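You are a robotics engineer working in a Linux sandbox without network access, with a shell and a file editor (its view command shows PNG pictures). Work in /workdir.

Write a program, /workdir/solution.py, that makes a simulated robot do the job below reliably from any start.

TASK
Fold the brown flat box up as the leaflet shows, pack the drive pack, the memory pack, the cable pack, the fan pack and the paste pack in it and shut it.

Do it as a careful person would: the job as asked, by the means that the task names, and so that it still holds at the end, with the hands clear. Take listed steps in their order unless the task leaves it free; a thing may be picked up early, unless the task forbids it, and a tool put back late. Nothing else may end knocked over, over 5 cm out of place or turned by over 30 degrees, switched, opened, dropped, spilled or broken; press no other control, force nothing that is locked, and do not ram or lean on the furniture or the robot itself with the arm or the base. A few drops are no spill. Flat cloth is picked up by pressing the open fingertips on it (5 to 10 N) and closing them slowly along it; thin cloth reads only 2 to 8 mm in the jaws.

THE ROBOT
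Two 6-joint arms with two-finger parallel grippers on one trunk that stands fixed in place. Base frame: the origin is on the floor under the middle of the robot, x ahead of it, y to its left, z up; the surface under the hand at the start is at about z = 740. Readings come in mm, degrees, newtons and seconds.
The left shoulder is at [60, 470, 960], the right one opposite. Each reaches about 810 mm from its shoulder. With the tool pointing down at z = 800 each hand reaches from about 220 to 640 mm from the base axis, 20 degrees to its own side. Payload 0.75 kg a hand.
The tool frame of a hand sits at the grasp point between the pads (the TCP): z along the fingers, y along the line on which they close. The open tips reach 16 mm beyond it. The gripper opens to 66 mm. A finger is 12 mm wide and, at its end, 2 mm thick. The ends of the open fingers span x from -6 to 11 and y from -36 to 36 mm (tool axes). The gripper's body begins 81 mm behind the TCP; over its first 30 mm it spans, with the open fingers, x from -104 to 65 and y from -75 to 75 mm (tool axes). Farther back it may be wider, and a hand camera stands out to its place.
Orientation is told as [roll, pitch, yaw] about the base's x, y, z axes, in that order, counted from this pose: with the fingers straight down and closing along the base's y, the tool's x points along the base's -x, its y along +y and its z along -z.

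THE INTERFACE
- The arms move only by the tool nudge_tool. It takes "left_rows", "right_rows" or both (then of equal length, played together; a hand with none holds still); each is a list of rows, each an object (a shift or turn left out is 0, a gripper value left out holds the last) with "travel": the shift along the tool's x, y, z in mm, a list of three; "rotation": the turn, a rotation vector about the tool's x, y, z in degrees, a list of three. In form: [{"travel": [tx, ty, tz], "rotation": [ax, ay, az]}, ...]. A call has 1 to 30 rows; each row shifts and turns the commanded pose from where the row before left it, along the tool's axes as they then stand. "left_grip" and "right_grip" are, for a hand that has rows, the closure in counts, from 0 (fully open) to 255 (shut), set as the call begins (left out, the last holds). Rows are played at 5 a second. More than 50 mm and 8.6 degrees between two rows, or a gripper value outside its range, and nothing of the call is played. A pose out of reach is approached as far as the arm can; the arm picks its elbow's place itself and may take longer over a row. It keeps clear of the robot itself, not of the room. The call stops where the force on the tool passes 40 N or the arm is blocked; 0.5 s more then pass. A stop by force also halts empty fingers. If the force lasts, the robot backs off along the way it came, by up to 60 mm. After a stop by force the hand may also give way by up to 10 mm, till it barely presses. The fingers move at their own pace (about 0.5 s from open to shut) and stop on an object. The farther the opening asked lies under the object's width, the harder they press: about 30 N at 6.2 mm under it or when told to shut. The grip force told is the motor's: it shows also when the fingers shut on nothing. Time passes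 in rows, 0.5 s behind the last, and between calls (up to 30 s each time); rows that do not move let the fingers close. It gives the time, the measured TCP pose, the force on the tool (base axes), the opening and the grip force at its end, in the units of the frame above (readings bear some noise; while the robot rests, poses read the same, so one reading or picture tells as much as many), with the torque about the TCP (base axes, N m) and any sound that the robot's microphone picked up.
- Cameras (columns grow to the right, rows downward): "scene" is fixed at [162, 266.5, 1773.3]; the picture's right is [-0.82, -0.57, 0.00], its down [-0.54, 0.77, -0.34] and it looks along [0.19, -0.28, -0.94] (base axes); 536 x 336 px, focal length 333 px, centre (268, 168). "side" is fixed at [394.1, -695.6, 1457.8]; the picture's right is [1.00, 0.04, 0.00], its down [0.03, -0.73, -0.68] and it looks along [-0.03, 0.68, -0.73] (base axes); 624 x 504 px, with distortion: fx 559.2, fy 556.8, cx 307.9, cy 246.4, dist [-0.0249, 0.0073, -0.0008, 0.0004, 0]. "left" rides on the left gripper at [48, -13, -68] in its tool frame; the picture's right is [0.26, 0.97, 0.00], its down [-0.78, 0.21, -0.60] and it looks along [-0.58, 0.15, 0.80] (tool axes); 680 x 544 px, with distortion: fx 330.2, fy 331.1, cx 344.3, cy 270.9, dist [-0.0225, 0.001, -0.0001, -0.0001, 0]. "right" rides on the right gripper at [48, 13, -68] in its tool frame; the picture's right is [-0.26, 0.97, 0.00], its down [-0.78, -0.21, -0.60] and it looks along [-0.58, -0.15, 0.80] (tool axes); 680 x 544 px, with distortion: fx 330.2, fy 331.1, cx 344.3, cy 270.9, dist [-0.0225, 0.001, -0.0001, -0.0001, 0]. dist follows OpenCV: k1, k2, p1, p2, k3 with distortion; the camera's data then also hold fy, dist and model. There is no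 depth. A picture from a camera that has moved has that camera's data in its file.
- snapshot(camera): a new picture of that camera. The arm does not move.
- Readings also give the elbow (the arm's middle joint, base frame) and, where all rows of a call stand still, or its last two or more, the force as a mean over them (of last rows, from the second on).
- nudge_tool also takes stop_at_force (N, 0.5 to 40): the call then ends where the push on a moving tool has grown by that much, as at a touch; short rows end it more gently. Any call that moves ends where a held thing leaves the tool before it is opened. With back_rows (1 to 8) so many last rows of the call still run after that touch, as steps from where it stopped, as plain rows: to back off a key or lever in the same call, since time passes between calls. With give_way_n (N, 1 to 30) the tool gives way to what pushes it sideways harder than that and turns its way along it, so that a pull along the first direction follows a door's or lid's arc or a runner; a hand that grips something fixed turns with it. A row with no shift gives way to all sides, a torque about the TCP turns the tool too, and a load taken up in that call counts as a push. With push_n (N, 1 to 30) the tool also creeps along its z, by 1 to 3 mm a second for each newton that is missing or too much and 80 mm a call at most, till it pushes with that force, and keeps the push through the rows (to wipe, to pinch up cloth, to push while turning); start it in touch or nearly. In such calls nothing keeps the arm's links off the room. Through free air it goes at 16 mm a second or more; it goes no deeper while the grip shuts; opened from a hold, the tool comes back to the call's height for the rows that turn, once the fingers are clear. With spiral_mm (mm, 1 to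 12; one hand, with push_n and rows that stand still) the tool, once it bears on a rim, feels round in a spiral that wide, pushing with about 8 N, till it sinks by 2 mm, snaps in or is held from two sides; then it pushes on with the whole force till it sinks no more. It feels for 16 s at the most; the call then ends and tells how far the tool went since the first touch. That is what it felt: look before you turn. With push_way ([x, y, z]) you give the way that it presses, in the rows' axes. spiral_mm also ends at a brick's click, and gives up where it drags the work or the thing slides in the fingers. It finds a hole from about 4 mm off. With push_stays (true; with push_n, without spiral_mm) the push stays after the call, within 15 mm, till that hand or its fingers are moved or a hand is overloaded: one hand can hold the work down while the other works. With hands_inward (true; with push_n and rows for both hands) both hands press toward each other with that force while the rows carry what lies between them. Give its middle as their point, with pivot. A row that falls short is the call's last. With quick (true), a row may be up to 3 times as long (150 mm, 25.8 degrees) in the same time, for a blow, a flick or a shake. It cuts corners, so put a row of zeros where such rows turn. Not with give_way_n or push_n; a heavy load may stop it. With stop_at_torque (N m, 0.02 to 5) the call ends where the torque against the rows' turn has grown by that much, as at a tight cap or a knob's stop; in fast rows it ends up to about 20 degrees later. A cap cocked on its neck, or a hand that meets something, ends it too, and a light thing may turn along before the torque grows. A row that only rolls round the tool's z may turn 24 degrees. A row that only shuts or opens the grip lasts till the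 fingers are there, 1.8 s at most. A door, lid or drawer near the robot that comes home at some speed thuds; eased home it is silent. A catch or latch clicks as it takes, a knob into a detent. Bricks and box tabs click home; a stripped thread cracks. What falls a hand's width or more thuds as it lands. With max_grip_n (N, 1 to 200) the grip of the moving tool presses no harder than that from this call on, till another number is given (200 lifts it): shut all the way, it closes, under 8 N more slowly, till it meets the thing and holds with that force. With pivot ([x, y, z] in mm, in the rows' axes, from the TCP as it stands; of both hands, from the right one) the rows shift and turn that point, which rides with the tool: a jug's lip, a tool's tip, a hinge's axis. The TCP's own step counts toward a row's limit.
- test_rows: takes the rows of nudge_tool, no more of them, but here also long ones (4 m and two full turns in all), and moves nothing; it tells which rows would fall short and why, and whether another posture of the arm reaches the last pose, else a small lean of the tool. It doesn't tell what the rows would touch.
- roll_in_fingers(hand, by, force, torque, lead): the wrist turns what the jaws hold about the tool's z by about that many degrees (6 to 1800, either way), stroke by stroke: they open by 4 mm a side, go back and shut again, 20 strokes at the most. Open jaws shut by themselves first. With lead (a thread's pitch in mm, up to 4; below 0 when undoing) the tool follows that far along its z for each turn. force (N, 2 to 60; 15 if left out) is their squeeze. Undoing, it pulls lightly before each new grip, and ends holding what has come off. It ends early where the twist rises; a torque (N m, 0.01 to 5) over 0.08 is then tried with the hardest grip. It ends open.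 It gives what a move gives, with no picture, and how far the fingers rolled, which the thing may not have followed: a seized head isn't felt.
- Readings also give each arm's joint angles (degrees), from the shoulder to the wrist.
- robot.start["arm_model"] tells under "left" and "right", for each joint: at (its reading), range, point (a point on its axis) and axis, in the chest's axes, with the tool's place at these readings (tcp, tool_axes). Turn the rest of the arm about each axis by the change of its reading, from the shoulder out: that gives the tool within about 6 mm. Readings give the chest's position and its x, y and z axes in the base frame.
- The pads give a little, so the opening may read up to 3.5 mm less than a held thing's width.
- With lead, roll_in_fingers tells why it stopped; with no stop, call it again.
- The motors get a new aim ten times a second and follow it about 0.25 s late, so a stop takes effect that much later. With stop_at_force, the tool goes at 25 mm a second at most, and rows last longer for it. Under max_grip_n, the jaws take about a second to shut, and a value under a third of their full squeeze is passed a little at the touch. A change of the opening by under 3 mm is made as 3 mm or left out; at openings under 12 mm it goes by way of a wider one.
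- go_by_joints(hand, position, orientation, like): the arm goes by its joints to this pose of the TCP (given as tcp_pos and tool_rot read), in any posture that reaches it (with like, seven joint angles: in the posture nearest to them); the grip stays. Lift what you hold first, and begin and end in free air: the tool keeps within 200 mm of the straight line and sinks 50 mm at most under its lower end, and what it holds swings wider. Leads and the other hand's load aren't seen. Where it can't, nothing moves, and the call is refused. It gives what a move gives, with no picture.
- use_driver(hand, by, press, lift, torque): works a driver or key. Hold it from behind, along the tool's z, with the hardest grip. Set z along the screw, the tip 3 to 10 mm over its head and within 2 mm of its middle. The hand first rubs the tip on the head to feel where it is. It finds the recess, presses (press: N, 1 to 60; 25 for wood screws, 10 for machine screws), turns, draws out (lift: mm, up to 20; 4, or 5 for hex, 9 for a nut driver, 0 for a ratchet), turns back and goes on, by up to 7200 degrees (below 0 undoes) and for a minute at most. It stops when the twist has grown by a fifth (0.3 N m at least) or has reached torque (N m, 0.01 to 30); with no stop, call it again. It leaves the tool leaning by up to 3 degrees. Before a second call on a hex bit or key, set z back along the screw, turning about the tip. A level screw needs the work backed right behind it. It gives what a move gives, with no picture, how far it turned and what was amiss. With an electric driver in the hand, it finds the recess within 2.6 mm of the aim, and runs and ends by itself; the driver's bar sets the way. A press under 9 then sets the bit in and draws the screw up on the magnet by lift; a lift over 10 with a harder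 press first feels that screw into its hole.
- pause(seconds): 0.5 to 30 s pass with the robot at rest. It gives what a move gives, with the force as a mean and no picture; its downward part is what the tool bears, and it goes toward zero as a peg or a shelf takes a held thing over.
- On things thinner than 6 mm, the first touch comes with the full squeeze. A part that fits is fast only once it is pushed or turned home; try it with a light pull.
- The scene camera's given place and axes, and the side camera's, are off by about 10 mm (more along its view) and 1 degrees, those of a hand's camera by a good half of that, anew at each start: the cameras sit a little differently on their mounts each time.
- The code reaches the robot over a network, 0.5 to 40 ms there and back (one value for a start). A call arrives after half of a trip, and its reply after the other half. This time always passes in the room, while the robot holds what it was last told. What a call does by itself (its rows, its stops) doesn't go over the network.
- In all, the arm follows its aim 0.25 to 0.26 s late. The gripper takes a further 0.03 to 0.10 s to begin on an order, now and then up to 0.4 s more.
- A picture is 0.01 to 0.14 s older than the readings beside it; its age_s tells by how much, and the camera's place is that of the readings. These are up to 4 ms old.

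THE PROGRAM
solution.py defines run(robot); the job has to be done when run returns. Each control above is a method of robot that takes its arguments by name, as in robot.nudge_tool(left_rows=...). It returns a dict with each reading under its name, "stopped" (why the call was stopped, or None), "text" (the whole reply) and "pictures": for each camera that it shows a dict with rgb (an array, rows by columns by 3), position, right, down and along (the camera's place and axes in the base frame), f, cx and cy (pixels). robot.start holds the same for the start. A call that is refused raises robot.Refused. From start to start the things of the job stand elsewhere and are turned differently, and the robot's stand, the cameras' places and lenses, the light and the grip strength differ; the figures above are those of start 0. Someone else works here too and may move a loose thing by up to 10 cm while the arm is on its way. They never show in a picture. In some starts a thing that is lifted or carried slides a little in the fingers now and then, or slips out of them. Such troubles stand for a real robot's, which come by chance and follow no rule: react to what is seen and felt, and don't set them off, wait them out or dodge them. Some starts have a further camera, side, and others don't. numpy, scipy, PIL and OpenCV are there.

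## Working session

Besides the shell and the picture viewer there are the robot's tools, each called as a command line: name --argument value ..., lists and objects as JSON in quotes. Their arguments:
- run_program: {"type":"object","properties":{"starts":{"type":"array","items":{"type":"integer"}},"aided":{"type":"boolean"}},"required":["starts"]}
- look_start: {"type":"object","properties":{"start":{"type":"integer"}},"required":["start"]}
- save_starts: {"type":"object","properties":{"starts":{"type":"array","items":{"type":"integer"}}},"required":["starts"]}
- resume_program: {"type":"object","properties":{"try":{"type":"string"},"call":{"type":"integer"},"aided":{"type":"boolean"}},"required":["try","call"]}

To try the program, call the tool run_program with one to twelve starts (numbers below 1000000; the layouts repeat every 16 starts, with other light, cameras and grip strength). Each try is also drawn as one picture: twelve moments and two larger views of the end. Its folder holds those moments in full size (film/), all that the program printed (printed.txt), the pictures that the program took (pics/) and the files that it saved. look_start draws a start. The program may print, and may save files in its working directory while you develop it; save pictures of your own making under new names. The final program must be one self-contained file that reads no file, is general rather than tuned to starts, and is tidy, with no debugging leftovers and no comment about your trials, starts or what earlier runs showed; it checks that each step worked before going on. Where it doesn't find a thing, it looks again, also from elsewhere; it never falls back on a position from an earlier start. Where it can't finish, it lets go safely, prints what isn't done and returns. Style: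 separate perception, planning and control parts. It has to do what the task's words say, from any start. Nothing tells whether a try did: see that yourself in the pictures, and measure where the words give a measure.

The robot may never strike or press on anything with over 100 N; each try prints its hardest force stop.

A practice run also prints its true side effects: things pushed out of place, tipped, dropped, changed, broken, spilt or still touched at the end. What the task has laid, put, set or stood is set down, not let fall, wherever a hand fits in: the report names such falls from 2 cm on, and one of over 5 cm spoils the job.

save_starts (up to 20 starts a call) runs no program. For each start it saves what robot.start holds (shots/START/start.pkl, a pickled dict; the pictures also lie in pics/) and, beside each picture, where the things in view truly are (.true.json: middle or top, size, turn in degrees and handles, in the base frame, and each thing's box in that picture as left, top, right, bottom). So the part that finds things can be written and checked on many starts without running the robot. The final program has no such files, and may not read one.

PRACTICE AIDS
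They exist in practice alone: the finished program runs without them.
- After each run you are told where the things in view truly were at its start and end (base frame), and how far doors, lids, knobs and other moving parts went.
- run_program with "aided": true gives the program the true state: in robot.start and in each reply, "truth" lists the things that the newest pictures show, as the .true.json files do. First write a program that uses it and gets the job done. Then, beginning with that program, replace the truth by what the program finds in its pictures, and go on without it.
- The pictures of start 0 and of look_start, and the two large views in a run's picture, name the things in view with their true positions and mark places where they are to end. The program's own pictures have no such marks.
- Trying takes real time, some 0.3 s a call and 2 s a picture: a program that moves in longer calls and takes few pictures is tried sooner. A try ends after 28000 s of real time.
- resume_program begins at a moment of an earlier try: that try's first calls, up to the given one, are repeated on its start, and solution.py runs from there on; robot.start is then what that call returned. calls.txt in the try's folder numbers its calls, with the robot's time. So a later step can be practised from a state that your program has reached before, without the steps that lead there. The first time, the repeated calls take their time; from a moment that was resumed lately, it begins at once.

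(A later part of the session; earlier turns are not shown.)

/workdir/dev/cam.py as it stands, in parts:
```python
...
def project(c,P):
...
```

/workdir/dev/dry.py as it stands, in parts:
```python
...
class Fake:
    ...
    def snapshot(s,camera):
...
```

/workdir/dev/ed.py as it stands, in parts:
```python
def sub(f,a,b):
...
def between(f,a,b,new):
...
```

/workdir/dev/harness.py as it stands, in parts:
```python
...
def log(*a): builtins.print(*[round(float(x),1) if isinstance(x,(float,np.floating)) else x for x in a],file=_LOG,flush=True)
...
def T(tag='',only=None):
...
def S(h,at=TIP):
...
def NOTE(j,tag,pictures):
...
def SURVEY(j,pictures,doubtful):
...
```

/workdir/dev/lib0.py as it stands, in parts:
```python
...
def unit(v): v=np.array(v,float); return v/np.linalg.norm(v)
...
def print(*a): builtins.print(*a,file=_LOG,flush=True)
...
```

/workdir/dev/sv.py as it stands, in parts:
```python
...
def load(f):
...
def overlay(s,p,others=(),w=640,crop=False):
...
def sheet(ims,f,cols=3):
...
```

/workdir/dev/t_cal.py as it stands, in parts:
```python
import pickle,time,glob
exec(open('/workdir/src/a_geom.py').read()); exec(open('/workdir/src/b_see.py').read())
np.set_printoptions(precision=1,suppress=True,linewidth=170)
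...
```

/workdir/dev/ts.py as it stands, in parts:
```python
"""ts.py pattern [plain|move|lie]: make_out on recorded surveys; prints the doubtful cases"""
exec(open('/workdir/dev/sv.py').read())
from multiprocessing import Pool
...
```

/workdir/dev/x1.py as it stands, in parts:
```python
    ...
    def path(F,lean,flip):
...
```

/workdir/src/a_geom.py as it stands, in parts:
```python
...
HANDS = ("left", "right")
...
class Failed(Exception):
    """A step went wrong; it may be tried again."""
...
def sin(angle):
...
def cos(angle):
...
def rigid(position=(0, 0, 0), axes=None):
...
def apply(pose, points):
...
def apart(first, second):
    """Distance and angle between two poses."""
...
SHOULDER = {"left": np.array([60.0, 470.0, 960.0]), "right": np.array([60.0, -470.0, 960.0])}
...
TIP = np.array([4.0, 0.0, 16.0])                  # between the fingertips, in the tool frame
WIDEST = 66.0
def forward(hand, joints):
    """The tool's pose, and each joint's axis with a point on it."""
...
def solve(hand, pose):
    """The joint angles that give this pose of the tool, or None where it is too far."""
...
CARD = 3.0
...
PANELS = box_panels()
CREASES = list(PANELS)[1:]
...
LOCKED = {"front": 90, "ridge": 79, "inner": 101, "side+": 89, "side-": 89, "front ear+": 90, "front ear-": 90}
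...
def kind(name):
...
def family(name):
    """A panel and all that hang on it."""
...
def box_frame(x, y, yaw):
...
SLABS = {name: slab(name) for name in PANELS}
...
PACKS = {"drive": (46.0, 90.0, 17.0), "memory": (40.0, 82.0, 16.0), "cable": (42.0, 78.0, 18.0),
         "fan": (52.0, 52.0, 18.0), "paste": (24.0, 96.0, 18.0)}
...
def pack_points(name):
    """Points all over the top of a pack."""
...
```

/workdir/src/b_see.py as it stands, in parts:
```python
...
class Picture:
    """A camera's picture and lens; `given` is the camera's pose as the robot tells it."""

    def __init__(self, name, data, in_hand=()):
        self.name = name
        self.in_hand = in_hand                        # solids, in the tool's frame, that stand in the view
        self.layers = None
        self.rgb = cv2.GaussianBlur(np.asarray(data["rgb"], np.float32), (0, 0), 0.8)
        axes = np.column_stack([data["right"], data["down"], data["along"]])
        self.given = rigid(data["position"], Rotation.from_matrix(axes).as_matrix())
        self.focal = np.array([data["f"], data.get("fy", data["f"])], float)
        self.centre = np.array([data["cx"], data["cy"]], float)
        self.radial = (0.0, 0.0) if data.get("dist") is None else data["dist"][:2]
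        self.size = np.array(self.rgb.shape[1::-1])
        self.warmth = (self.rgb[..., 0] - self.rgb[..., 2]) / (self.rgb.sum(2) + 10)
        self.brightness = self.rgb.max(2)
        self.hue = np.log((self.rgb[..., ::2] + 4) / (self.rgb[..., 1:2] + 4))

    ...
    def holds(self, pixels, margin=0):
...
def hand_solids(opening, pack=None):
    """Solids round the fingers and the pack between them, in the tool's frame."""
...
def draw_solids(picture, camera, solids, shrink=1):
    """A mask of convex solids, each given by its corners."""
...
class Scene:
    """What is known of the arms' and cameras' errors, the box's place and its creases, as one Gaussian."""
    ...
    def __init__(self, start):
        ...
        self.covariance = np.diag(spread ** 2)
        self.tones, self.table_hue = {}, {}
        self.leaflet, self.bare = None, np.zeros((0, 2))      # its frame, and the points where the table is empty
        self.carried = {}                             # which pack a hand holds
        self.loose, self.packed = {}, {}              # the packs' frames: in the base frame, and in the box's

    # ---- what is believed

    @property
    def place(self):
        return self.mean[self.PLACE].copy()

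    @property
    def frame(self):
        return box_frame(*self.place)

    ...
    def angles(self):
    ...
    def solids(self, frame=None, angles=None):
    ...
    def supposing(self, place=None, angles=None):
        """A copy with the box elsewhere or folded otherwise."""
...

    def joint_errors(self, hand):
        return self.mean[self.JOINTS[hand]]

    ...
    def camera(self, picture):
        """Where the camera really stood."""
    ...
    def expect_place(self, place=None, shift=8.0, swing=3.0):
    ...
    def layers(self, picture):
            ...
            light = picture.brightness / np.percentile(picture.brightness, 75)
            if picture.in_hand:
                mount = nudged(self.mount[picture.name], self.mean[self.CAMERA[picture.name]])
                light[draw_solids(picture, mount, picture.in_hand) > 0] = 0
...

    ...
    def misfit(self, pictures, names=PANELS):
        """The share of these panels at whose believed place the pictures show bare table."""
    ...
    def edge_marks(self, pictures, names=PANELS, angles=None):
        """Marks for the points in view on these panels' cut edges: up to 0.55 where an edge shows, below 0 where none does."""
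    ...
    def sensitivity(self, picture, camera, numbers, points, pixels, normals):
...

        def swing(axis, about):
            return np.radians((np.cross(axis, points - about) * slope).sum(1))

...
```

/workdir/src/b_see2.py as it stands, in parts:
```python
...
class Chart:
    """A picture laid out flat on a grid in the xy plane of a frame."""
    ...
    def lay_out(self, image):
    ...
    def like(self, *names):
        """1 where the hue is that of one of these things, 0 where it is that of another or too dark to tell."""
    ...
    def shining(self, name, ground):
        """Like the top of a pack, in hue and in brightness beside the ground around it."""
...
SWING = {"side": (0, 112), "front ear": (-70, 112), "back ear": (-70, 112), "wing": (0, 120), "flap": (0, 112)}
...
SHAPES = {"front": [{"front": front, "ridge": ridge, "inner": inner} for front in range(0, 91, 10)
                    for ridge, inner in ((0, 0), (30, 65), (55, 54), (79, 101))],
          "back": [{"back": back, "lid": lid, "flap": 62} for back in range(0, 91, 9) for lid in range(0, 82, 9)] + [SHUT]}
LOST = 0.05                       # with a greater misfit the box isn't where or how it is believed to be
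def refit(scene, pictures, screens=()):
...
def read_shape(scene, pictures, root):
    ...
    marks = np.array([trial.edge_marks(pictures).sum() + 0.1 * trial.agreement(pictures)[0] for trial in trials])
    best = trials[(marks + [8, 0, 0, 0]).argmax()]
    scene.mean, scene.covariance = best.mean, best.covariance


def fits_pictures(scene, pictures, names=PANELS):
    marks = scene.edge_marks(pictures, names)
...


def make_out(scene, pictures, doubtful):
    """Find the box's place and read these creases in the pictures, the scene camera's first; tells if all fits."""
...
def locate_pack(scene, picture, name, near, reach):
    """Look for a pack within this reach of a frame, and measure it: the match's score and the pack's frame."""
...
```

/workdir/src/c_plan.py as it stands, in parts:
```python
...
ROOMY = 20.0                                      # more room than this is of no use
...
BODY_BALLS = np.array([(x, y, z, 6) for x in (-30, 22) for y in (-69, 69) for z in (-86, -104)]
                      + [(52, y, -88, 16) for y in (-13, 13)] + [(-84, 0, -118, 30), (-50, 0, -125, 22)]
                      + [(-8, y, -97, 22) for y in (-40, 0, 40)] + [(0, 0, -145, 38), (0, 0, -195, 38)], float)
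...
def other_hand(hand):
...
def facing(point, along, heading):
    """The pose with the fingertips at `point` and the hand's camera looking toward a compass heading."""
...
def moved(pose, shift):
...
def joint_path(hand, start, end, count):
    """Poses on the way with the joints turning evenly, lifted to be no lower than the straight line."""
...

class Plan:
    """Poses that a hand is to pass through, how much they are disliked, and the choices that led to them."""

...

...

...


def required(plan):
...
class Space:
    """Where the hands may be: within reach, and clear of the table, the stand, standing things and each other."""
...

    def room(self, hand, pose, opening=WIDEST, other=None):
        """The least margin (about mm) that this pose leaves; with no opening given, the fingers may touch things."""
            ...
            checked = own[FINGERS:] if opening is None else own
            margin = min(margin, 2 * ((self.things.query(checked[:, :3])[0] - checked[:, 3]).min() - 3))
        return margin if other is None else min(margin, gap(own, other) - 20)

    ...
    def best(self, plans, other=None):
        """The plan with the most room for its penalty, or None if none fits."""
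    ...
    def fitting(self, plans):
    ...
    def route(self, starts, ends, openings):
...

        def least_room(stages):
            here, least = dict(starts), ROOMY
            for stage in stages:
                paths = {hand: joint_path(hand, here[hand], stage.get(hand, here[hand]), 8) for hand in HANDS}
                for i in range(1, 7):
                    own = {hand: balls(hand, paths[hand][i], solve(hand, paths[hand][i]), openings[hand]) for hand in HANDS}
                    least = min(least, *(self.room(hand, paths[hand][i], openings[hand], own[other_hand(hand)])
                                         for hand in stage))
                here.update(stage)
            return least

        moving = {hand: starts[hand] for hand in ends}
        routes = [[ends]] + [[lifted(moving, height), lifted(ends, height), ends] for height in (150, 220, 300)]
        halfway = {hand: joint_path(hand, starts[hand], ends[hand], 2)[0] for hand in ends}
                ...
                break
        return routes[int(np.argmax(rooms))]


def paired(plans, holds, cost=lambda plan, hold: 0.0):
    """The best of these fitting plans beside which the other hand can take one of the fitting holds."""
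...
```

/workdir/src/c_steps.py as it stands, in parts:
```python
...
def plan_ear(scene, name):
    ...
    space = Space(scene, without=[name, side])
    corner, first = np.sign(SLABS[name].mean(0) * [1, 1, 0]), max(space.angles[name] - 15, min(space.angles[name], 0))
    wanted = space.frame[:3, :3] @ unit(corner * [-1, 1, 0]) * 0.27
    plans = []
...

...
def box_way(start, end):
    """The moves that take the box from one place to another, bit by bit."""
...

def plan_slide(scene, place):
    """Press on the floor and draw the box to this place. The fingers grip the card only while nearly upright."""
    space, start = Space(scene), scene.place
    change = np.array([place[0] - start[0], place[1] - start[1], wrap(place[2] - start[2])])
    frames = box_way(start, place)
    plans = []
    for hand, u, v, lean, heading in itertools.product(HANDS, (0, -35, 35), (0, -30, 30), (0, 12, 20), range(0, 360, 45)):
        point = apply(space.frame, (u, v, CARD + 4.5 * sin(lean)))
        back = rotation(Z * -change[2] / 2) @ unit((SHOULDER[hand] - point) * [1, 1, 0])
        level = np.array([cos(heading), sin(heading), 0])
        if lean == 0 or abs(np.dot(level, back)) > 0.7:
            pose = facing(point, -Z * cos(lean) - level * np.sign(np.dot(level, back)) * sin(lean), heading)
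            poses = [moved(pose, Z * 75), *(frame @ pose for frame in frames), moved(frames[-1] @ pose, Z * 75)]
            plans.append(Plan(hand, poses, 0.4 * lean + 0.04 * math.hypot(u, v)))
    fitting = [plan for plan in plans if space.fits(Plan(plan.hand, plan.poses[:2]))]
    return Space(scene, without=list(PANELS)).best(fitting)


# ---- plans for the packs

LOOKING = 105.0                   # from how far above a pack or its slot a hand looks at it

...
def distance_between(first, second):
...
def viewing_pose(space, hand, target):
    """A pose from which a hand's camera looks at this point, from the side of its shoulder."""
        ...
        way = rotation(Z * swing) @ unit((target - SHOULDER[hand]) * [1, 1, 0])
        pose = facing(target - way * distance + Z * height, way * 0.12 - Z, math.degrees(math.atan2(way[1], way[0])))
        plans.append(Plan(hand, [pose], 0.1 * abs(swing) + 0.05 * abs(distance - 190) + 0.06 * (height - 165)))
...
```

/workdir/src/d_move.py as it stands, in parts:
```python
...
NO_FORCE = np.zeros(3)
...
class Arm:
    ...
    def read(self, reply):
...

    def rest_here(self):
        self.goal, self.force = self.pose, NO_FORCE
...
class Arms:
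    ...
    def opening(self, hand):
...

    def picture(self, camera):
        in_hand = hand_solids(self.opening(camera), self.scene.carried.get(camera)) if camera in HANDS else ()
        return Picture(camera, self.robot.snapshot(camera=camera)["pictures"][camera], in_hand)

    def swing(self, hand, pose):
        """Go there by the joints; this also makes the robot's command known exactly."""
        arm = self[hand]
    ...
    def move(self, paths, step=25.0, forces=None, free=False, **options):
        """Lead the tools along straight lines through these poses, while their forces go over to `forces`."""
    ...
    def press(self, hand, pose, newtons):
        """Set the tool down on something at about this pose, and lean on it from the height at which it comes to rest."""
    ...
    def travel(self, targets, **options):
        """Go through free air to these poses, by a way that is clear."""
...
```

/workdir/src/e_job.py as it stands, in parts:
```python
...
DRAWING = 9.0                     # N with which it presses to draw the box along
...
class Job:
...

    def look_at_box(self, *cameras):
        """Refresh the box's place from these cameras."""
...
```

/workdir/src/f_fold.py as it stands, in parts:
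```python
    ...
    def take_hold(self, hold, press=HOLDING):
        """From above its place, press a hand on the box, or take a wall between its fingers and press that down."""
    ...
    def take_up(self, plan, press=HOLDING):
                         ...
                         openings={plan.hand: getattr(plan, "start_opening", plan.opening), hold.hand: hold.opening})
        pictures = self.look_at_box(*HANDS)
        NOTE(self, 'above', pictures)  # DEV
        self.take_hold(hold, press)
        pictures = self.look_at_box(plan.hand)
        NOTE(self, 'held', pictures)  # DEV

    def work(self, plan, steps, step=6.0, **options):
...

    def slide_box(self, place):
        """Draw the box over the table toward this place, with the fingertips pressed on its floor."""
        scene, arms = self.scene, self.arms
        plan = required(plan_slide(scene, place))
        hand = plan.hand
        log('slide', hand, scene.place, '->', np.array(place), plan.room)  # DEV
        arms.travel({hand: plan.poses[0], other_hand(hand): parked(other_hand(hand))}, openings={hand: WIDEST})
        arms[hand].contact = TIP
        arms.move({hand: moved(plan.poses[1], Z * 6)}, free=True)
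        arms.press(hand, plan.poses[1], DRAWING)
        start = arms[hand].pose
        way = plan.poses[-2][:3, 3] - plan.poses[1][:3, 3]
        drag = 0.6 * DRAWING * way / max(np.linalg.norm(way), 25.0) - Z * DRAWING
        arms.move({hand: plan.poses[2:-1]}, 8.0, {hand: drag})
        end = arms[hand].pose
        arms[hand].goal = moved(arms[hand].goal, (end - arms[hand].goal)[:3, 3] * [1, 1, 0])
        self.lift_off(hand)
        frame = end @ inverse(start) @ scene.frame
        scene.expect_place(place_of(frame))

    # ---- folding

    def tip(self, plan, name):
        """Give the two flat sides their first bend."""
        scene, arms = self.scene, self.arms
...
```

```bash
cd /workdir && cat dev/ts.py; cat > dev/tl.py <<'E'
exec(open('/workdir/dev/sv.py').read())
np.set_printoptions(precision=3)
rng=np.random.default_rng(0); R=[]
for f in sorted(glob.glob('/workdir/runs/060*/d_*_above.pkl')+glob.glob('/workdir/runs/060*/d_*_held.pkl')):
    D,s,pics=load(f)
    m0=s.misfit(pics); e0=s.edge_marks(pics)
    a=rng.uniform(0,6.28); d=rng.uniform(20,100); true=s.place
    s.expect_place(s.place+[d*np.cos(a),d*np.sin(a),rng.uniform(-10,10)]); refit(s,pics)
    e1=s.edge_marks(pics)
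    R.append((f[-28:],m0,e0.mean() if len(e0) else 0,len(e0),s.misfit(pics),e1.mean() if len(e1) else 0,len(e1),distance_between(s.place,true)))
A=np.array([r[1:] for r in R]); 
for tag in('above','held'):
    k=np.array([tag in r[0] for r in R]); print(tag,k.sum())
    print(' ok misfit',np.percentile(A[k,0],[50,90,97,100]),'marks',np.percentile(A[k,1],[0,3,10,50]),'n',np.percentile(A[k,2],[0,10,50]))
    b=k&(A[:,6]>8); print(' moved',b.sum(),np.percentile(A[b,3],[0,3,10,25,50]),'marks',np.percentile(A[b,4],[50,90,97,100]))
for r in sorted(R,key=lambda r:-r[1])[:6]: print(r[0],np.array(r[1:4]))
for r in sorted(R,key=lambda r:r[2])[:6]: print(r[0],np.array(r[1:4]))
E
time OMP_NUM_THREADS=1 python3 dev/tl.py
```

```text
"""ts.py pattern [plain|move|lie]: make_out on recorded surveys; prints the doubtful cases"""
exec(open('/workdir/dev/sv.py').read())
from multiprocessing import Pool
cv2.setNumThreads(1); mode=sys.argv[2] if len(sys.argv)>2 else 'plain'
def one(f):
    D,s,p=load(f); p=sorted(p,key=lambda q:q.name!='scene'); pl=D['place']; dbt=list(D['doubtful'] or ()); rng=np.random.default_rng(int(f[-15:-11]))
    if pl is None: return ''
    T={**s.angles,**D['angles']}
    if 'ridge' in dbt: dbt=[] if D['locked'] else ['front','front ear+','front ear-']
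    if 'lid' in dbt: dbt=['back']
    if mode=='move': a=rng.uniform(0,360); r=rng.uniform(20,100); s.expect_place(pl+[r*cos(a),r*sin(a),rng.uniform(-35,35)])
    if mode=='lie':
        make_out(s,p,dbt); T={**s.angles,**D['angles']}; dbt=[]
        c=[(n,v) for n,v in (('side+',88),('side-',88),('front ear+',90),('front ear-',90),('back ear+',90),('back ear-',90),('wing+',92),('wing-',92),('flap',58)) if T[n]<v-25 and (('ear' not in n) or T[PANELS[n][0]]>70)]
        if T['front']<20 and T['back ear-']>70: c=[('front',0)]
        if T['wing-']>80 and T['back']<60: c=[('back',0)]
        if not c: return ''
        n,v=c[0]
        if n=='front': dbt=['front','front ear+','front ear-']; [s.expect_angle(k,a,1.5) for k,a in LOCKED.items()]
        elif n=='back': dbt=['back']; [s.expect_angle(k,a,3) for k,a in SHUT.items()]
        else: dbt=[n]; s.expect_angle(n,v,6)
    ok=make_out(s,p,dbt); A=s.angles
    e=np.r_[s.place[:2]-pl[:2],wrap(s.place[2]-pl[2])]; ref=T if mode=='lie' else D['angles']
    bad=[n for n in CREASES if abs(A[n]-ref.get(n,A[n]))>(18 if n in('ridge','inner','flap') else 6.5)]
    m=s.edge_marks(p).mean()
    if ok and not bad and np.abs(e*[1,1,3]).max()<6.9 and m>.2: return 'ok'
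    return '%s %s ok%d mf%.3f m%.2f e%s %s '%(f.split('/')[-2].replace('start','s'),f[-15:-11],ok,s.misfit(p),m,np.round(e).astype(int),dbt[:1])+' '.join('%s=%.0f(%.0f)'%(n.replace('front ear','fe').replace('back ear','be'),A[n],ref[n]) for n in bad)
if __name__=='__main__':
    R=list(Pool(2).imap(one,sorted(glob.glob('/workdir/runs/%s/d_*survey.pkl'%sys.argv[1]))))
    print('\n'.join(r for r in R if r not in('','ok'))); print(mode,'ok',R.count('ok'),'of',len(R)-R.count(''))
above 106
 ok misfit [0.    0.013 0.033 0.208] marks [-0.296  0.18   0.267  0.416] n [ 45.  71. 140.]
 moved 73 [0.    0.    0.005 0.02  0.132] marks [-0.565 -0.207  0.171  0.345]
held 106
 ok misfit [0.    0.041 0.25  0.555] marks [-1.312 -0.804 -0.119  0.373] n [ 0.   7.5 78. ]
 moved 81 [0.    0.    0.    0.    0.103] marks [-0.448  0.     0.107  0.414]
/060_start16/d_0237_held.pkl [ 0.555 -1.312 49.   ]
/060_start21/d_0269_held.pkl [ 0.513 -1.049 37.   ]
/060_start24/d_0590_held.pkl [0.258 0.424 7.   ]
/060_start17/d_0183_held.pkl [ 0.256  0.021 16.   ]
/060_start21/d_0229_held.pkl [ 0.216 -0.831 21.   ]
060_start16/d_0233_above.pkl [  0.208  -0.296 119.   ]
/060_start16/d_0237_held.pkl [ 0.555 -1.312 49.   ]
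/060_start21/d_0269_held.pkl [ 0.513 -1.049 37.   ]
/060_start25/d_0230_held.pkl [ 0.043 -0.888  8.   ]
/060_start21/d_0229_held.pkl [ 0.216 -0.831 21.   ]
/060_start22/d_0235_held.pkl [ 0.04 -0.65  5.  ]
/060_start25/d_0209_held.pkl [ 0.05  -0.484  8.   ]
real	0m45.886s
user	0m44.512s
sys	0m0.612s
```

```bash
cd /workdir && cat > /tmp/a.py <<'E'
exec(open('/workdir/dev/sv.py').read())
ims=[]
for f in('16/d_0233_above','16/d_0237_held','21/d_0269_held','21/d_0229_held','17/d_0183_held'):
    D,s,p=load('/workdir/runs/060_start%s.pkl'%f); print(f,s.place-D['place'],{n:(round(s.angles[n]),round(a)) for n,a in D['angles'].items() if abs(s.angles[n]-a)>4})
    ims+=[overlay(s,q,w=440) for q in p]
sheet(ims,'/workdir/v/a.png')
E
python3 /tmp/a.py
```

```text
16/d_0233_above [-4.  2.  1.] {}
16/d_0237_held [-4.  2.  1.] {}
21/d_0269_held [ 1. -1. -0.] {}
21/d_0229_held [ 1.  0. -0.] {'side-': (83, 87)}
17/d_0183_held [-2.  5.  1.] {}
```

View /workdir/v/a.png

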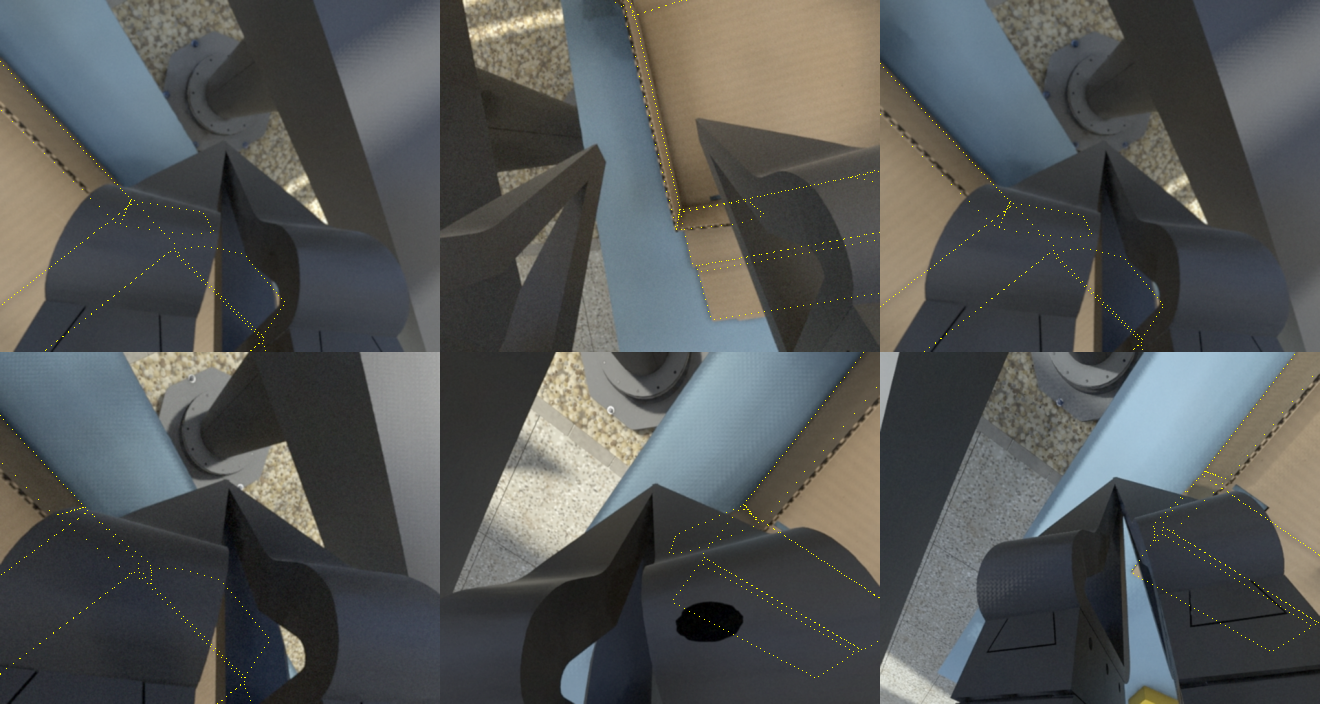

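```bash
cd /workdir
cat > /tmp/e.py <<'E'
exec(open('/workdir/dev/ed.py').read())
# arm masks
sub('b_see.py','''    def __init__(self, name, data, in_hand=()):
        self.name = name
        self.in_hand = in_hand                        # solids, in the tool's frame, that stand in the view
''','''    def __init__(self, name, data, in_hand=(), arms=()):
        self.name = name
        self.in_hand, self.arms = in_hand, arms       # solids that stand in the view: in the tool's frame, in the base's
''')
sub('b_see.py','''            if picture.in_hand:
                mount''','''            light[draw_solids(picture, self.camera(picture), picture.arms) > 0] = 0
            if picture.in_hand:
                mount''')
between('d_move.py','''    @property
    def balls(self):''','''    def rest_here''','''    def solids(self, in_hand):
        """Rough solids round the whole arm, with these that are given in the tool's frame."""
        pose, _, (shoulder, _, elbow, wrist, *_) = forward(self.hand, self.true_joints)
        star = np.vstack([np.eye(3), -np.eye(3)])
        body = np.vstack([ball[:3] + ball[3] * star for ball in BODY_BALLS])
        links = [np.vstack([end + 45 * star for end in ends]) for ends in ((shoulder, elbow), (elbow, wrist))]
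        return links + [apply(pose, solid) for solid in (body, *in_hand)]

''')
between('d_move.py','''    def picture(self, camera):''','''    def swing''','''    def picture(self, camera):
        in_hand = {hand: hand_solids(self.opening(hand), self.scene.carried.get(hand)) for hand in HANDS}
        others = [solid for hand in HANDS if hand != camera for solid in self[hand].solids(in_hand[hand])]
        return Picture(camera, self.robot.snapshot(camera=camera)["pictures"][camera], in_hand.get(camera, ()), others)

''')
# route
sub('c_plan.py','''    def room(self, hand, pose, opening=WIDEST, other=None):''','''    def room(self, hand, pose, opening=WIDEST, other=None, berth=3.0):''')
sub('c_plan.py','''- checked[:, 3]).min() - 3))''','''- checked[:, 3]).min() - berth))''')
between('c_plan.py','''        def least_room(stages):''','''        moving = ''','''        def least_room(stages):
            here, least = dict(starts), ROOMY
            for stage in stages:
                for poses in passed_through(here, stage):
                    own = {hand: balls(hand, pose, solve(hand, pose), openings[hand]) for hand, pose in poses.items()}
                    for hand in stage:
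                        away = min(apart(poses[hand], end[hand])[0] for end in (starts, ends))
                        least = min(least, self.room(hand, poses[hand], openings[hand], own[other_hand(hand)],
                                                     min(0.3 * away - 8, 22.0)) + max(25 - away, 0))
                here.update(stage)
            return least

''')
sub('c_plan.py','''class Plan:
''','''def passed_through(starts, ends):
    """The poses {hand: pose} that both hands have, a finger's width apart, on their way by the joints to these ends."""
    paths = {hand: [start, *joint_path(hand, start, ends.get(hand, start), 4)] for hand, start in starts.items()}
    for leg in range(4):
        count = 1 + int(max(np.dot(apart(*path[leg:leg + 2]), (1, 1.5)) for path in paths.values()) / 30)
        for share in np.arange(1, count + 1) / count:
            poses = {hand: between(*path[leg:leg + 2], share) for hand, path in paths.items()}
            if all(solve(hand, pose) is not None for hand, pose in poses.items()):
                yield poses


class Plan:
''')
sub('c_plan.py','''        return routes[int(np.argmax(rooms))]''','''        if max(rooms) < 6: log('   ROUTE', np.round(rooms))  # DEV
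        return routes[int(np.argmax(rooms))]''')
# slide
between('c_steps.py','def plan_slide(','''

# ---- plans for the packs''','''def plan_slide(scene, place):
    """Press on both flat ends of the box and draw it to this place. Only nearly upright fingers grip the card."""
    space, bare = Space(scene), Space(scene, without=list(PANELS))
    moves = box_way(scene.place, place)
    lid_hand = "left" if cos(scene.place[2]) > 0 else "right"
    plans = {}
    for hand, lines in ((lid_hand, (190, 235, 280, 115)), (other_hand(lid_hand), (-60, -112, -170, 0))):
        plans[hand] = []
        for u, v, lean, heading in itertools.product((0, -50, 50), lines, (0, 12), range(0, 360, 45)):
            point = apply(space.frame, (u, v, CARD + 4.5 * sin(lean)))
            pose = facing(point, unit((point - SHOULDER[hand]) * [1, 1, 0]) * sin(lean) - Z * cos(lean), heading)
            poses = [moved(pose, Z * 75), *(move @ pose for move in moves), moved(moves[-1] @ pose, Z * 75)]
            if space.fits(Plan(hand, poses[:2], opening=0.0)):
                plans[hand].append(Plan(hand, poses, 0.4 * lean + 0.04 * abs(u) + lines.index(v), 0.0))
    return paired(*(bare.fitting(choices)[:40] for choices in plans.values()))
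''')
between('f_fold.py','''    def slide_box(''','''    # ---- folding''','''    def slide_box(self, place):
        """Draw the box over the table to this place, with the fingertips pressed on its flat ends."""
        scene, arms = self.scene, self.arms
        plan = required(plan_slide(scene, place))
        ways = {part.hand: part.poses for part in (plan, plan.hold)}
        log('slide', scene.place, '->', np.array(place), plan.worth)  # DEV
        arms.travel({hand: poses[0] for hand, poses in ways.items()}, openings=dict.fromkeys(HANDS, 0))
        self.look_at_box()
        for hand in HANDS:
            arms[hand].contact = TIP
        arms.move({hand: moved(poses[1], Z * 6) for hand, poses in ways.items()}, free=True)
        for hand, poses in ways.items():
            arms.press(hand, poses[1], DRAWING)
        shifts = {hand: (poses[-2] - poses[1])[:3, 3] for hand, poses in ways.items()}
        drags = {hand: DRAWING * (0.6 * shift / max(np.linalg.norm(shift), 25.0) - Z) for hand, shift in shifts.items()}
        arms.move({hand: poses[2:-1] for hand, poses in ways.items()}, 8.0, drags)
        T('slid'); S('left'); S('right')  # DEV
        for hand in HANDS:
            arms[hand].goal = moved(arms[hand].goal, (arms[hand].pose - arms[hand].goal)[:3, 3] * [1, 1, 0])
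        arms.move({hand: moved(arms[hand].goal, Z * 1) for hand in HANDS}, forces=dict.fromkeys(HANDS, NO_FORCE))
        arms.move({hand: moved(arms[hand].goal, Z * 72) for hand in HANDS})
        scene.expect_place(place)

''')
# looks
between('e_job.py','''    def look_at_box(''',None,'''    def look_at_box(self, *hands):
        """Refresh the box's place from the scene camera and those of these hands; it must still lie about as believed."""
        pictures = [self.arms.picture(camera) for camera in ("scene", *hands)]
        trial = self.scene.supposing()
        trial.expect_place()
        refit(trial, pictures)
        NOTE(self, 'look', pictures, trial)  # DEV
        if not fits_pictures(trial, pictures):
            raise Failed("the box isn't where it was")
        self.scene.adopt(trial)

    def survey(self, doubtful):
        """Look the box over with all cameras, from elsewhere if need be; the creases named may stand at any angle."""
        scene, arms = self.scene, self.arms
        on_lid = any(name in family("back") for name in doubtful)
        trials = []
        for height, creases in ((0, doubtful), (70, doubtful), (130, loose_creases(self.locked))):
            target = apply(scene.frame, (0, 150 if on_lid else 0, height))
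            arms.travel({hand: viewing_pose(Space(scene), hand, target) for hand in HANDS},
                        openings=dict.fromkeys(HANDS, WIDEST))
            pictures, trial = [arms.picture(camera) for camera in ("scene", *HANDS)], scene.supposing()
            fits = make_out(trial, pictures, creases)
            SURVEY(self, pictures, creases, trial, fits)  # DEV
            trials.append((0 if fits else trial.misfit(pictures) + 0.001, trial))
            if fits:
                break
        misfit, trial = min(trials, key=by_score)
        if misfit > 2 * LOST:
            raise Failed("the box can't be made out")
        scene.adopt(trial)
''')
sub('b_see.py','''    def joint_errors(''','''    def adopt(self, other):
        self.mean, self.covariance = other.mean, other.covariance

    def joint_errors(''')
sub('b_see2.py','''    best = trials[(marks + [8, 0, 0, 0]).argmax()]
    scene.mean, scene.covariance = best.mean, best.covariance
''','''    scene.adopt(trials[(marks + [8, 0, 0, 0]).argmax()])
''')
sub('b_see2.py','''def fits_pictures(''','''def loose_creases(locked):
    """The creases that a knock may have changed; the front wall's and the back wall's stand for all beyond them."""
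    return [name for name in CREASES if (name in SHAPES or kind(name) in SWING) and not (locked and name in LOCKED)]


def fits_pictures(''')
sub('f_fold.py','''        pictures = self.look_at_box(*HANDS)
        NOTE(self, 'above', pictures)  # DEV
        self.take_hold(hold, press)
        pictures = self.look_at_box(plan.hand)
        NOTE(self, 'held', pictures)  # DEV
''','''        self.look_at_box(*HANDS)
        self.take_hold(hold, press)
        self.look_at_box(plan.hand)
''')
sub('c_steps.py','''way * 0.12 - Z''','''way * 0.35 - Z''')
sub('c_steps.py','''    corner, first = np.sign(SLABS[name].mean(0) * [1, 1, 0]), max(space.angles[name] - 15, min(space.angles[name], 0))
''','''    corner, angle = np.sign(SLABS[name].mean(0) * [1, 1, 0]), space.angles[name]
    first = angle - 15 if angle > 25 else min(angle, -32.0)
''')
E
python3 /tmp/e.py && cat dev/tp.py
```

```text
exec(open('/workdir/dev/top.py').read())
from multiprocessing import Pool
def one(k):
    st=pickle.load(open(f'/workdir/shots/{k}/start.pkl','rb')); sc=Scene(st); D=truth(k); p=Picture('scene',st['pictures']['scene'])
    sc.expect_place((420,-60,0)); s,pl=search_box(sc,p,range(0,360,3)); b=D['brown flat box']
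    o=f"{k} box {s:.2f} {pl-[*b['centre'][:2],b['yaw']]}"; sc.expect_place(pl,25,4); sc.learn_tones([p])
    sc.expect_place([*b['centre'][:2],b['yaw']],2,1); sc.fit(p)
    s,sc.leaflet=search_leaflet(sc,p); o+=f' leaf {s:.2f} {place_of(sc.leaflet)}'
    im=top(p,sc.camera(p)); P=lambda q:(int((750-q[1])/4),int((900-q[0])/4))
    cv2.line(im,P(apply(sc.leaflet,(0,-210,0))),P(apply(sc.leaflet,(0,210,0))),(0,0,255))
    for n in PACKS:
        s,f=search_pack(sc,p,n); t=D[n+' pack']; e=np.linalg.norm(f[:2,3]-t['centre'][:2]); o+=f" {n[0]} {s:.2f}"+(f"/{e:.0f}/{wrap(heading_of(f)-t['yaw'],90):.0f}" if e<40 else '/XX')
        if e>=40 and s>.15: cv2.circle(im,P(f[:3,3]),12,(0,0,255)); cv2.putText(im,n[0],P(f[:3,3]),0,.5,(0,0,255))
        if s<.3 or e>40: cv2.circle(im,P(t['centre']),12,(0,255,255))
    return o,im
with Pool(2) as Q: R=Q.map(one,eval(sys.argv[1]))
for o,_ in R: print(o)
ims=[r[1] for r in R]; cv2.imwrite('/workdir/v/a.png',np.vstack([np.hstack(ims[i:i+4]) for i in range(0,len(ims),4)]))
```

save_starts --starts '[16,22,25,116,117,118,119,120,121,122,123,124,125,126,127,128,129,130,131]'

```text
shots/16: start.pkl, pics/000_scene.true.json, pics/000_right.true.json, pics/000_left.true.json, pics/000_side.true.json
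shots/22: start.pkl, pics/000_scene.true.json, pics/000_right.true.json, pics/000_left.true.json, pics/000_side.true.json
shots/25: start.pkl, pics/000_scene.true.json, pics/000_right.true.json, pics/000_left.true.json, pics/000_side.true.json
shots/116: start.pkl, pics/000_scene.true.json, pics/000_right.true.json, pics/000_left.true.json, pics/000_side.true.json
shots/117: start.pkl, pics/000_scene.true.json, pics/000_right.true.json, pics/000_left.true.json, pics/000_side.true.json
shots/118: start.pkl, pics/000_scene.true.json, pics/000_right.true.json, pics/000_left.true.json, pics/000_side.true.json
shots/119: start.pkl, pics/000_scene.true.json, pics/000_right.true.json, pics/000_left.true.json, pics/000_side.true.json
shots/120: start.pkl, pics/000_scene.true.json, pics/000_right.true.json, pics/000_left.true.json, pics/000_side.true.json
shots/121: start.pkl, pics/000_scene.true.json, pics/000_right.true.json, pics/000_left.true.json, pics/000_side.true.json
shots/122: start.pkl, pics/000_scene.true.json, pics/000_right.true.json, pics/000_left.true.json, pics/000_side.true.json
shots/123: start.pkl, pics/000_scene.true.json, pics/000_right.true.json, pics/000_left.true.json, pics/000_side.true.json
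shots/124: start.pkl, pics/000_scene.true.json, pics/000_right.true.json, pics/000_left.true.json, pics/000_side.true.json
shots/125: start.pkl, pics/000_scene.true.json, pics/000_right.true.json, pics/000_left.true.json, pics/000_side.true.json
shots/126: start.pkl, pics/000_scene.true.json, pics/000_right.true.json, pics/000_left.true.json, pics/000_side.true.json
shots/127: start.pkl, pics/000_scene.true.json, pics/000_right.true.json, pics/000_left.true.json, pics/000_side.true.json
shots/128: start.pkl, pics/000_scene.true.json, pics/000_right.true.json, pics/000_left.true.json, pics/000_side.true.json
shots/129: start.pkl, pics/000_scene.true.json, pics/000_right.true.json, pics/000_left.true.json, pics/000_side.true.json
shots/130: start.pkl, pics/000_scene.true.json, pics/000_right.true.json, pics/000_left.true.json, pics/000_side.true.json
shots/131: start.pkl, pics/000_scene.true.json, pics/000_right.true.json, pics/000_left.true.json, pics/000_side.true.json
```

```bash
cd /workdir && sed -i 's/way \* 0.35 - Z/way * 0.42 - Z/' src/c_steps.py && cat dev/top.py && OMP_NUM_THREADS=1 python3 dev/tp.py '[16,22,25,115]+list(range(116,132))' | cut -c1-150
```

```text
exec(open('/workdir/dev/pl.py').read())
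def top(p,cam=None,cell=4,z=740,x=(150,900),y=(-750,750)):
    Yg,Xg=np.meshgrid(np.arange(y[1],y[0],-cell),np.arange(x[1],x[0],-cell))
    px=p.project(p.given if cam is None else cam,np.stack([Xg,Yg,np.full(Xg.shape,z)],-1)).astype(np.float32)
    im=cv2.remap(p.rgb[...,::-1].copy(),px[...,0],px[...,1],cv2.INTER_LINEAR); return (255*(np.clip(im,0,255)/255)**.7).astype(np.uint8)
16 box 0.74 [-9.  8. -1.] leaf 0.38 [ 668. -104.    0.] d 0.00/XX m 0.49/3/-6 c 0.52/5/4 f 0.46/4/-2 p 0.72/4/-2
22 box 0.77 [27. -2.  0.] leaf 0.45 [676. -40.  12.] d 0.43/5/3 m 0.03/33/-36 c 0.70/1/-4 f 0.71/1/0 p 0.33/XX
25 box 0.86 [ 6. 13. -0.] leaf 0.47 [652.  40.  -4.] d 0.65/4/-1 m 0.70/5/1 c 0.52/5/4 f 0.77/5/-2 p 0.34/30/-1
115 box 0.64 [ 3. -6.  0.] leaf 0.48 [676.  12.   0.] d 0.21/7/1 m 0.56/4/1 c 0.76/3/-2 f 0.71/5/1 p 0.45/6/4
116 box 0.70 [14. -3. -1.] leaf 0.38 [660. -36. -14.] d 0.50/0/-2 m 0.68/2/1 c 0.68/4/-1 f 0.00/XX p 0.28/XX
117 box 0.73 [12. -2.  1.] leaf 0.47 [ 664. -100.   16.] d 0.47/6/-2 m 0.40/5/-4 c 0.66/1/-1 f 0.70/1/-4 p 0.43/5/-3
118 box 0.79 [-13.   6.   0.] leaf 0.43 [676. -52.  12.] d 0.45/2/-7 m 0.21/4/-6 c 0.14/XX f 0.66/4/0 p 0.49/3/3
119 box 0.54 [15. 25.  0.] leaf 0.45 [700.  60.   4.] d 0.70/4/-3 m 0.72/3/3 c 0.76/1/-4 f 0.72/1/3 p 0.66/2/-5
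120 box 0.65 [-5. 22.  1.] leaf 0.44 [688.  20.  -4.] d 0.67/7/1 m 0.46/4/2 c 0.30/2/5 f 0.67/3/6 p 0.64/5/-4
121 box 0.65 [  2. -15.  -0.] leaf 0.45 [648.  44.  -4.] d 0.32/8/-1 m 0.33/11/1 c 0.74/4/4 f 0.37/9/8 p 0.23/XX
122 box 0.78 [16. 15.  1.] leaf 0.42 [672. -28.   0.] d 0.06/XX m 0.17/XX c 0.71/4/-5 f 0.46/1/3 p 0.59/4/-5
123 box 0.77 [-1. 12.  1.] leaf 0.33 [620. -72.  -8.] d 0.54/4/0 m 0.41/5/5 c 0.52/4/1 f 0.42/6/4 p 0.47/1/2
124 box 0.92 [-14.  16.   1.] leaf 0.45 [664. -12.  14.] d 0.56/4/0 m 0.71/3/1 c 0.75/4/4 f 0.67/4/2 p 0.68/2/2
125 box 0.84 [-27.  -2.  -0.] leaf 0.44 [644.  16.   2.] d 0.05/XX m 0.64/2/0 c 0.65/7/0 f 0.24/10/6 p 0.23/XX
126 box 0.80 [10. 13. -1.] leaf 0.48 [708. -24.  -6.] d 0.66/1/4 m 0.70/1/2 c 0.60/3/5 f 0.68/2/2 p 0.69/2/0
127 box 0.65 [  9. -10.  -2.] leaf 0.37 [620. 120.   0.] d 0.47/2/-5 m 0.53/4/4 c 0.18/XX f 0.58/6/-1 p 0.62/5/4
128 box 0.61 [ 3.  4. -1.] leaf 0.47 [ 672. -112.    2.] d 0.61/2/4 m 0.68/0/4 c 0.22/XX f 0.45/2/-2 p 0.52/2/-2
129 box 0.67 [19.  7. -0.] leaf 0.40 [ 656. -196.    6.] d 0.31/2/-6 m 0.36/8/3 c 0.33/30/1 f 0.73/1/0 p 0.68/1/1
130 box 0.77 [-26.  17.   0.] leaf 0.47 [624. -76.   0.] d 0.41/4/-4 m 0.00/XX c 0.57/1/0 f 0.23/27/4 p 0.46/6/2
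131 box 0.69 [3. 2. 0.] leaf 0.48 [676.   8.   0.] d 0.01/XX m 0.67/3/1 c 0.71/1/-2 f 0.65/1/1 p 0.50/6/4
```

```bash
cd /workdir && cat > dev/tq.py <<'E'
"""collect hand-camera views of loose packs from dumps -> /tmp/views.pkl"""
exec(open('/workdir/dev/sv.py').read())
def tframe(t): return box_frame(*t['centre'][:2],t['yaw']+(90 if t['size'][0]>t['size'][1] else 0))
if __name__=='__main__':
  V=[]
  for f in sorted(glob.glob('/workdir/runs/%s/d_*.pkl'%sys.argv[1])):
    D=pickle.load(open(f,'rb')); s=Scene.__new__(Scene); vars(s).update(D['scene'])
    for i,(c,d) in enumerate(D['pics']):
        p=Picture(c,{**d,'rgb':np.zeros((8,8,3))}); p.size=np.array([680,544] if c!='scene' else [536,336]); cam=s.camera(p)
        for n in PACKS:
            t=D['things'].get(n+' pack')
            if t and n in s.loose and t['centre'][2]<752:
                px=p.project(cam,apply(tframe(t),pack_points(n)))
                if p.holds(px,15).all() and (c=='scene' or px[:,1].max()<270): V.append((f,i,c,n,tframe(t),np.linalg.norm(cam[:3,3]-t['centre'])))
  pickle.dump(V,open('/tmp/views.pkl','wb')); print(len(V),collections.Counter((v[0].split('/')[-2],v[2]) for v in V if v[3]=='drive'))
E
python3 dev/tq.py '060*'; cat > /tmp/a.py <<'E'
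exec(open('/workdir/dev/sv.py').read())
np.set_printoptions(precision=2)
V=pickle.load(open('/tmp/views.pkl','rb')); ims=[]; seen=collections.Counter()
for f,i,c,n,fr,d in sorted(V,key=lambda v:(v[0].split('/')[-2],v[5])):
    k=(f.split('/')[-2],c)
    if n!='drive' or seen[k]>=(1 if c=='scene' else 2): continue
    seen[k]+=1; D,s,P=load(f); p=P[i]; sco,got=locate_pack(s,p,n,fr,45)
    ch=Chart(s,p,fr@rigid(Z*17),70,80,1.0); top=(np.abs(ch.grid[...,0])<19)&(np.abs(ch.grid[...,1])>34)&(np.abs(ch.grid[...,1])<41); g=ch.like('table')>.5
    print(k,'%.0f %.2f'%(d,sco),np.median(ch.hue[top],0)-ch.table_hue,np.median(ch.hue[g],0)-ch.table_hue,np.median(ch.brightness[top]).round(),np.median(ch.brightness[g]).round())
    a=np.clip(ch.lay_out(p.rgb[...,::-1]),0,255).astype(np.uint8); b=np.dstack([ch.like('table','card')*120,ch.like(n)*120,ch.shining(n,ch.like('table','card'))*255]).astype(np.uint8)
    im=np.hstack([a,b]); cv2.putText(im,'%s %s %.2f'%(k[0][-2:],c,sco),(3,12),0,.4,(255,255,255)); ims.append(im)
sheet(ims,'/workdir/v/a.png',5)
E
python3 /tmp/a.py
```

```text
726 Counter({('060_start19', 'scene'): 22, ('060_start16', 'scene'): 18, ('060_start24', 'scene'): 18, ('060_start25', 'scene'): 18, ('060_start17', 'scene'): 17, ('060_start22', 'scene'): 17, ('060_start18', 'scene'): 3, ('060_start19', 'right'): 3, ('060_start22', 'right'): 2, ('060_start16', 'right'): 1, ('060_start17', 'right'): 1, ('060_start19', 'left'): 1, ('060_start21', 'scene'): 1, ('060_start25', 'right'): 1})
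('060_start16', 'right') 390 0.57 [-0.06  0.18] [ 0. -0.] 131.0 147.0
('060_start16', 'scene') 1183 0.51 [-0.01  0.12] [-0.  0.] 146.0 156.0
('060_start17', 'right') 584 0.14 [0.03 0.14] [ 0.02 -0.02] 153.0 157.0
('060_start17', 'scene') 1201 0.59 [-0.3   0.36] [-0. -0.] 174.0 168.0
('060_start18', 'scene') 1634 0.49 [-0.13  0.22] [-0. -0.] 177.0 178.0
('060_start19', 'left') 362 0.38 [-0.12  0.28] [ 0.01 -0.  ] 144.0 160.0
('060_start19', 'right') 470 0.16 [0.01 0.18] [ 0.02 -0.01] 124.0 136.0
('060_start19', 'right') 756 0.24 [0.04 0.17] [ 0.02 -0.01] 146.0 153.0
('060_start19', 'scene') 1605 0.47 [-0.07  0.22] [ 0. -0.] 146.0 157.0
('060_start21', 'scene') 1547 0.42 [-0.04  0.21] [ 0. -0.] 122.0 135.0
('060_start22', 'right') 412 0.32 [0.03 0.09] [ 0.01 -0.01] 164.0 165.0
('060_start22', 'right') 543 0.21 [0.04 0.07] [ 0.02 -0.01] 155.0 155.0
('060_start22', 'scene') 1297 0.48 [-0.05  0.16] [ 0. -0.] 139.0 148.0
('060_start24', 'scene') 1168 0.58 [-0.01  0.2 ] [-0.  0.] 114.0 119.0
('060_start25', 'right') 642 0.05 [0.02 0.05] [ 0.03 -0.01] 144.0 145.0
('060_start25', 'scene') 1223 0.40 [ 0.14 -0.02] [ 0.01 -0.01] 98.0 151.0
```

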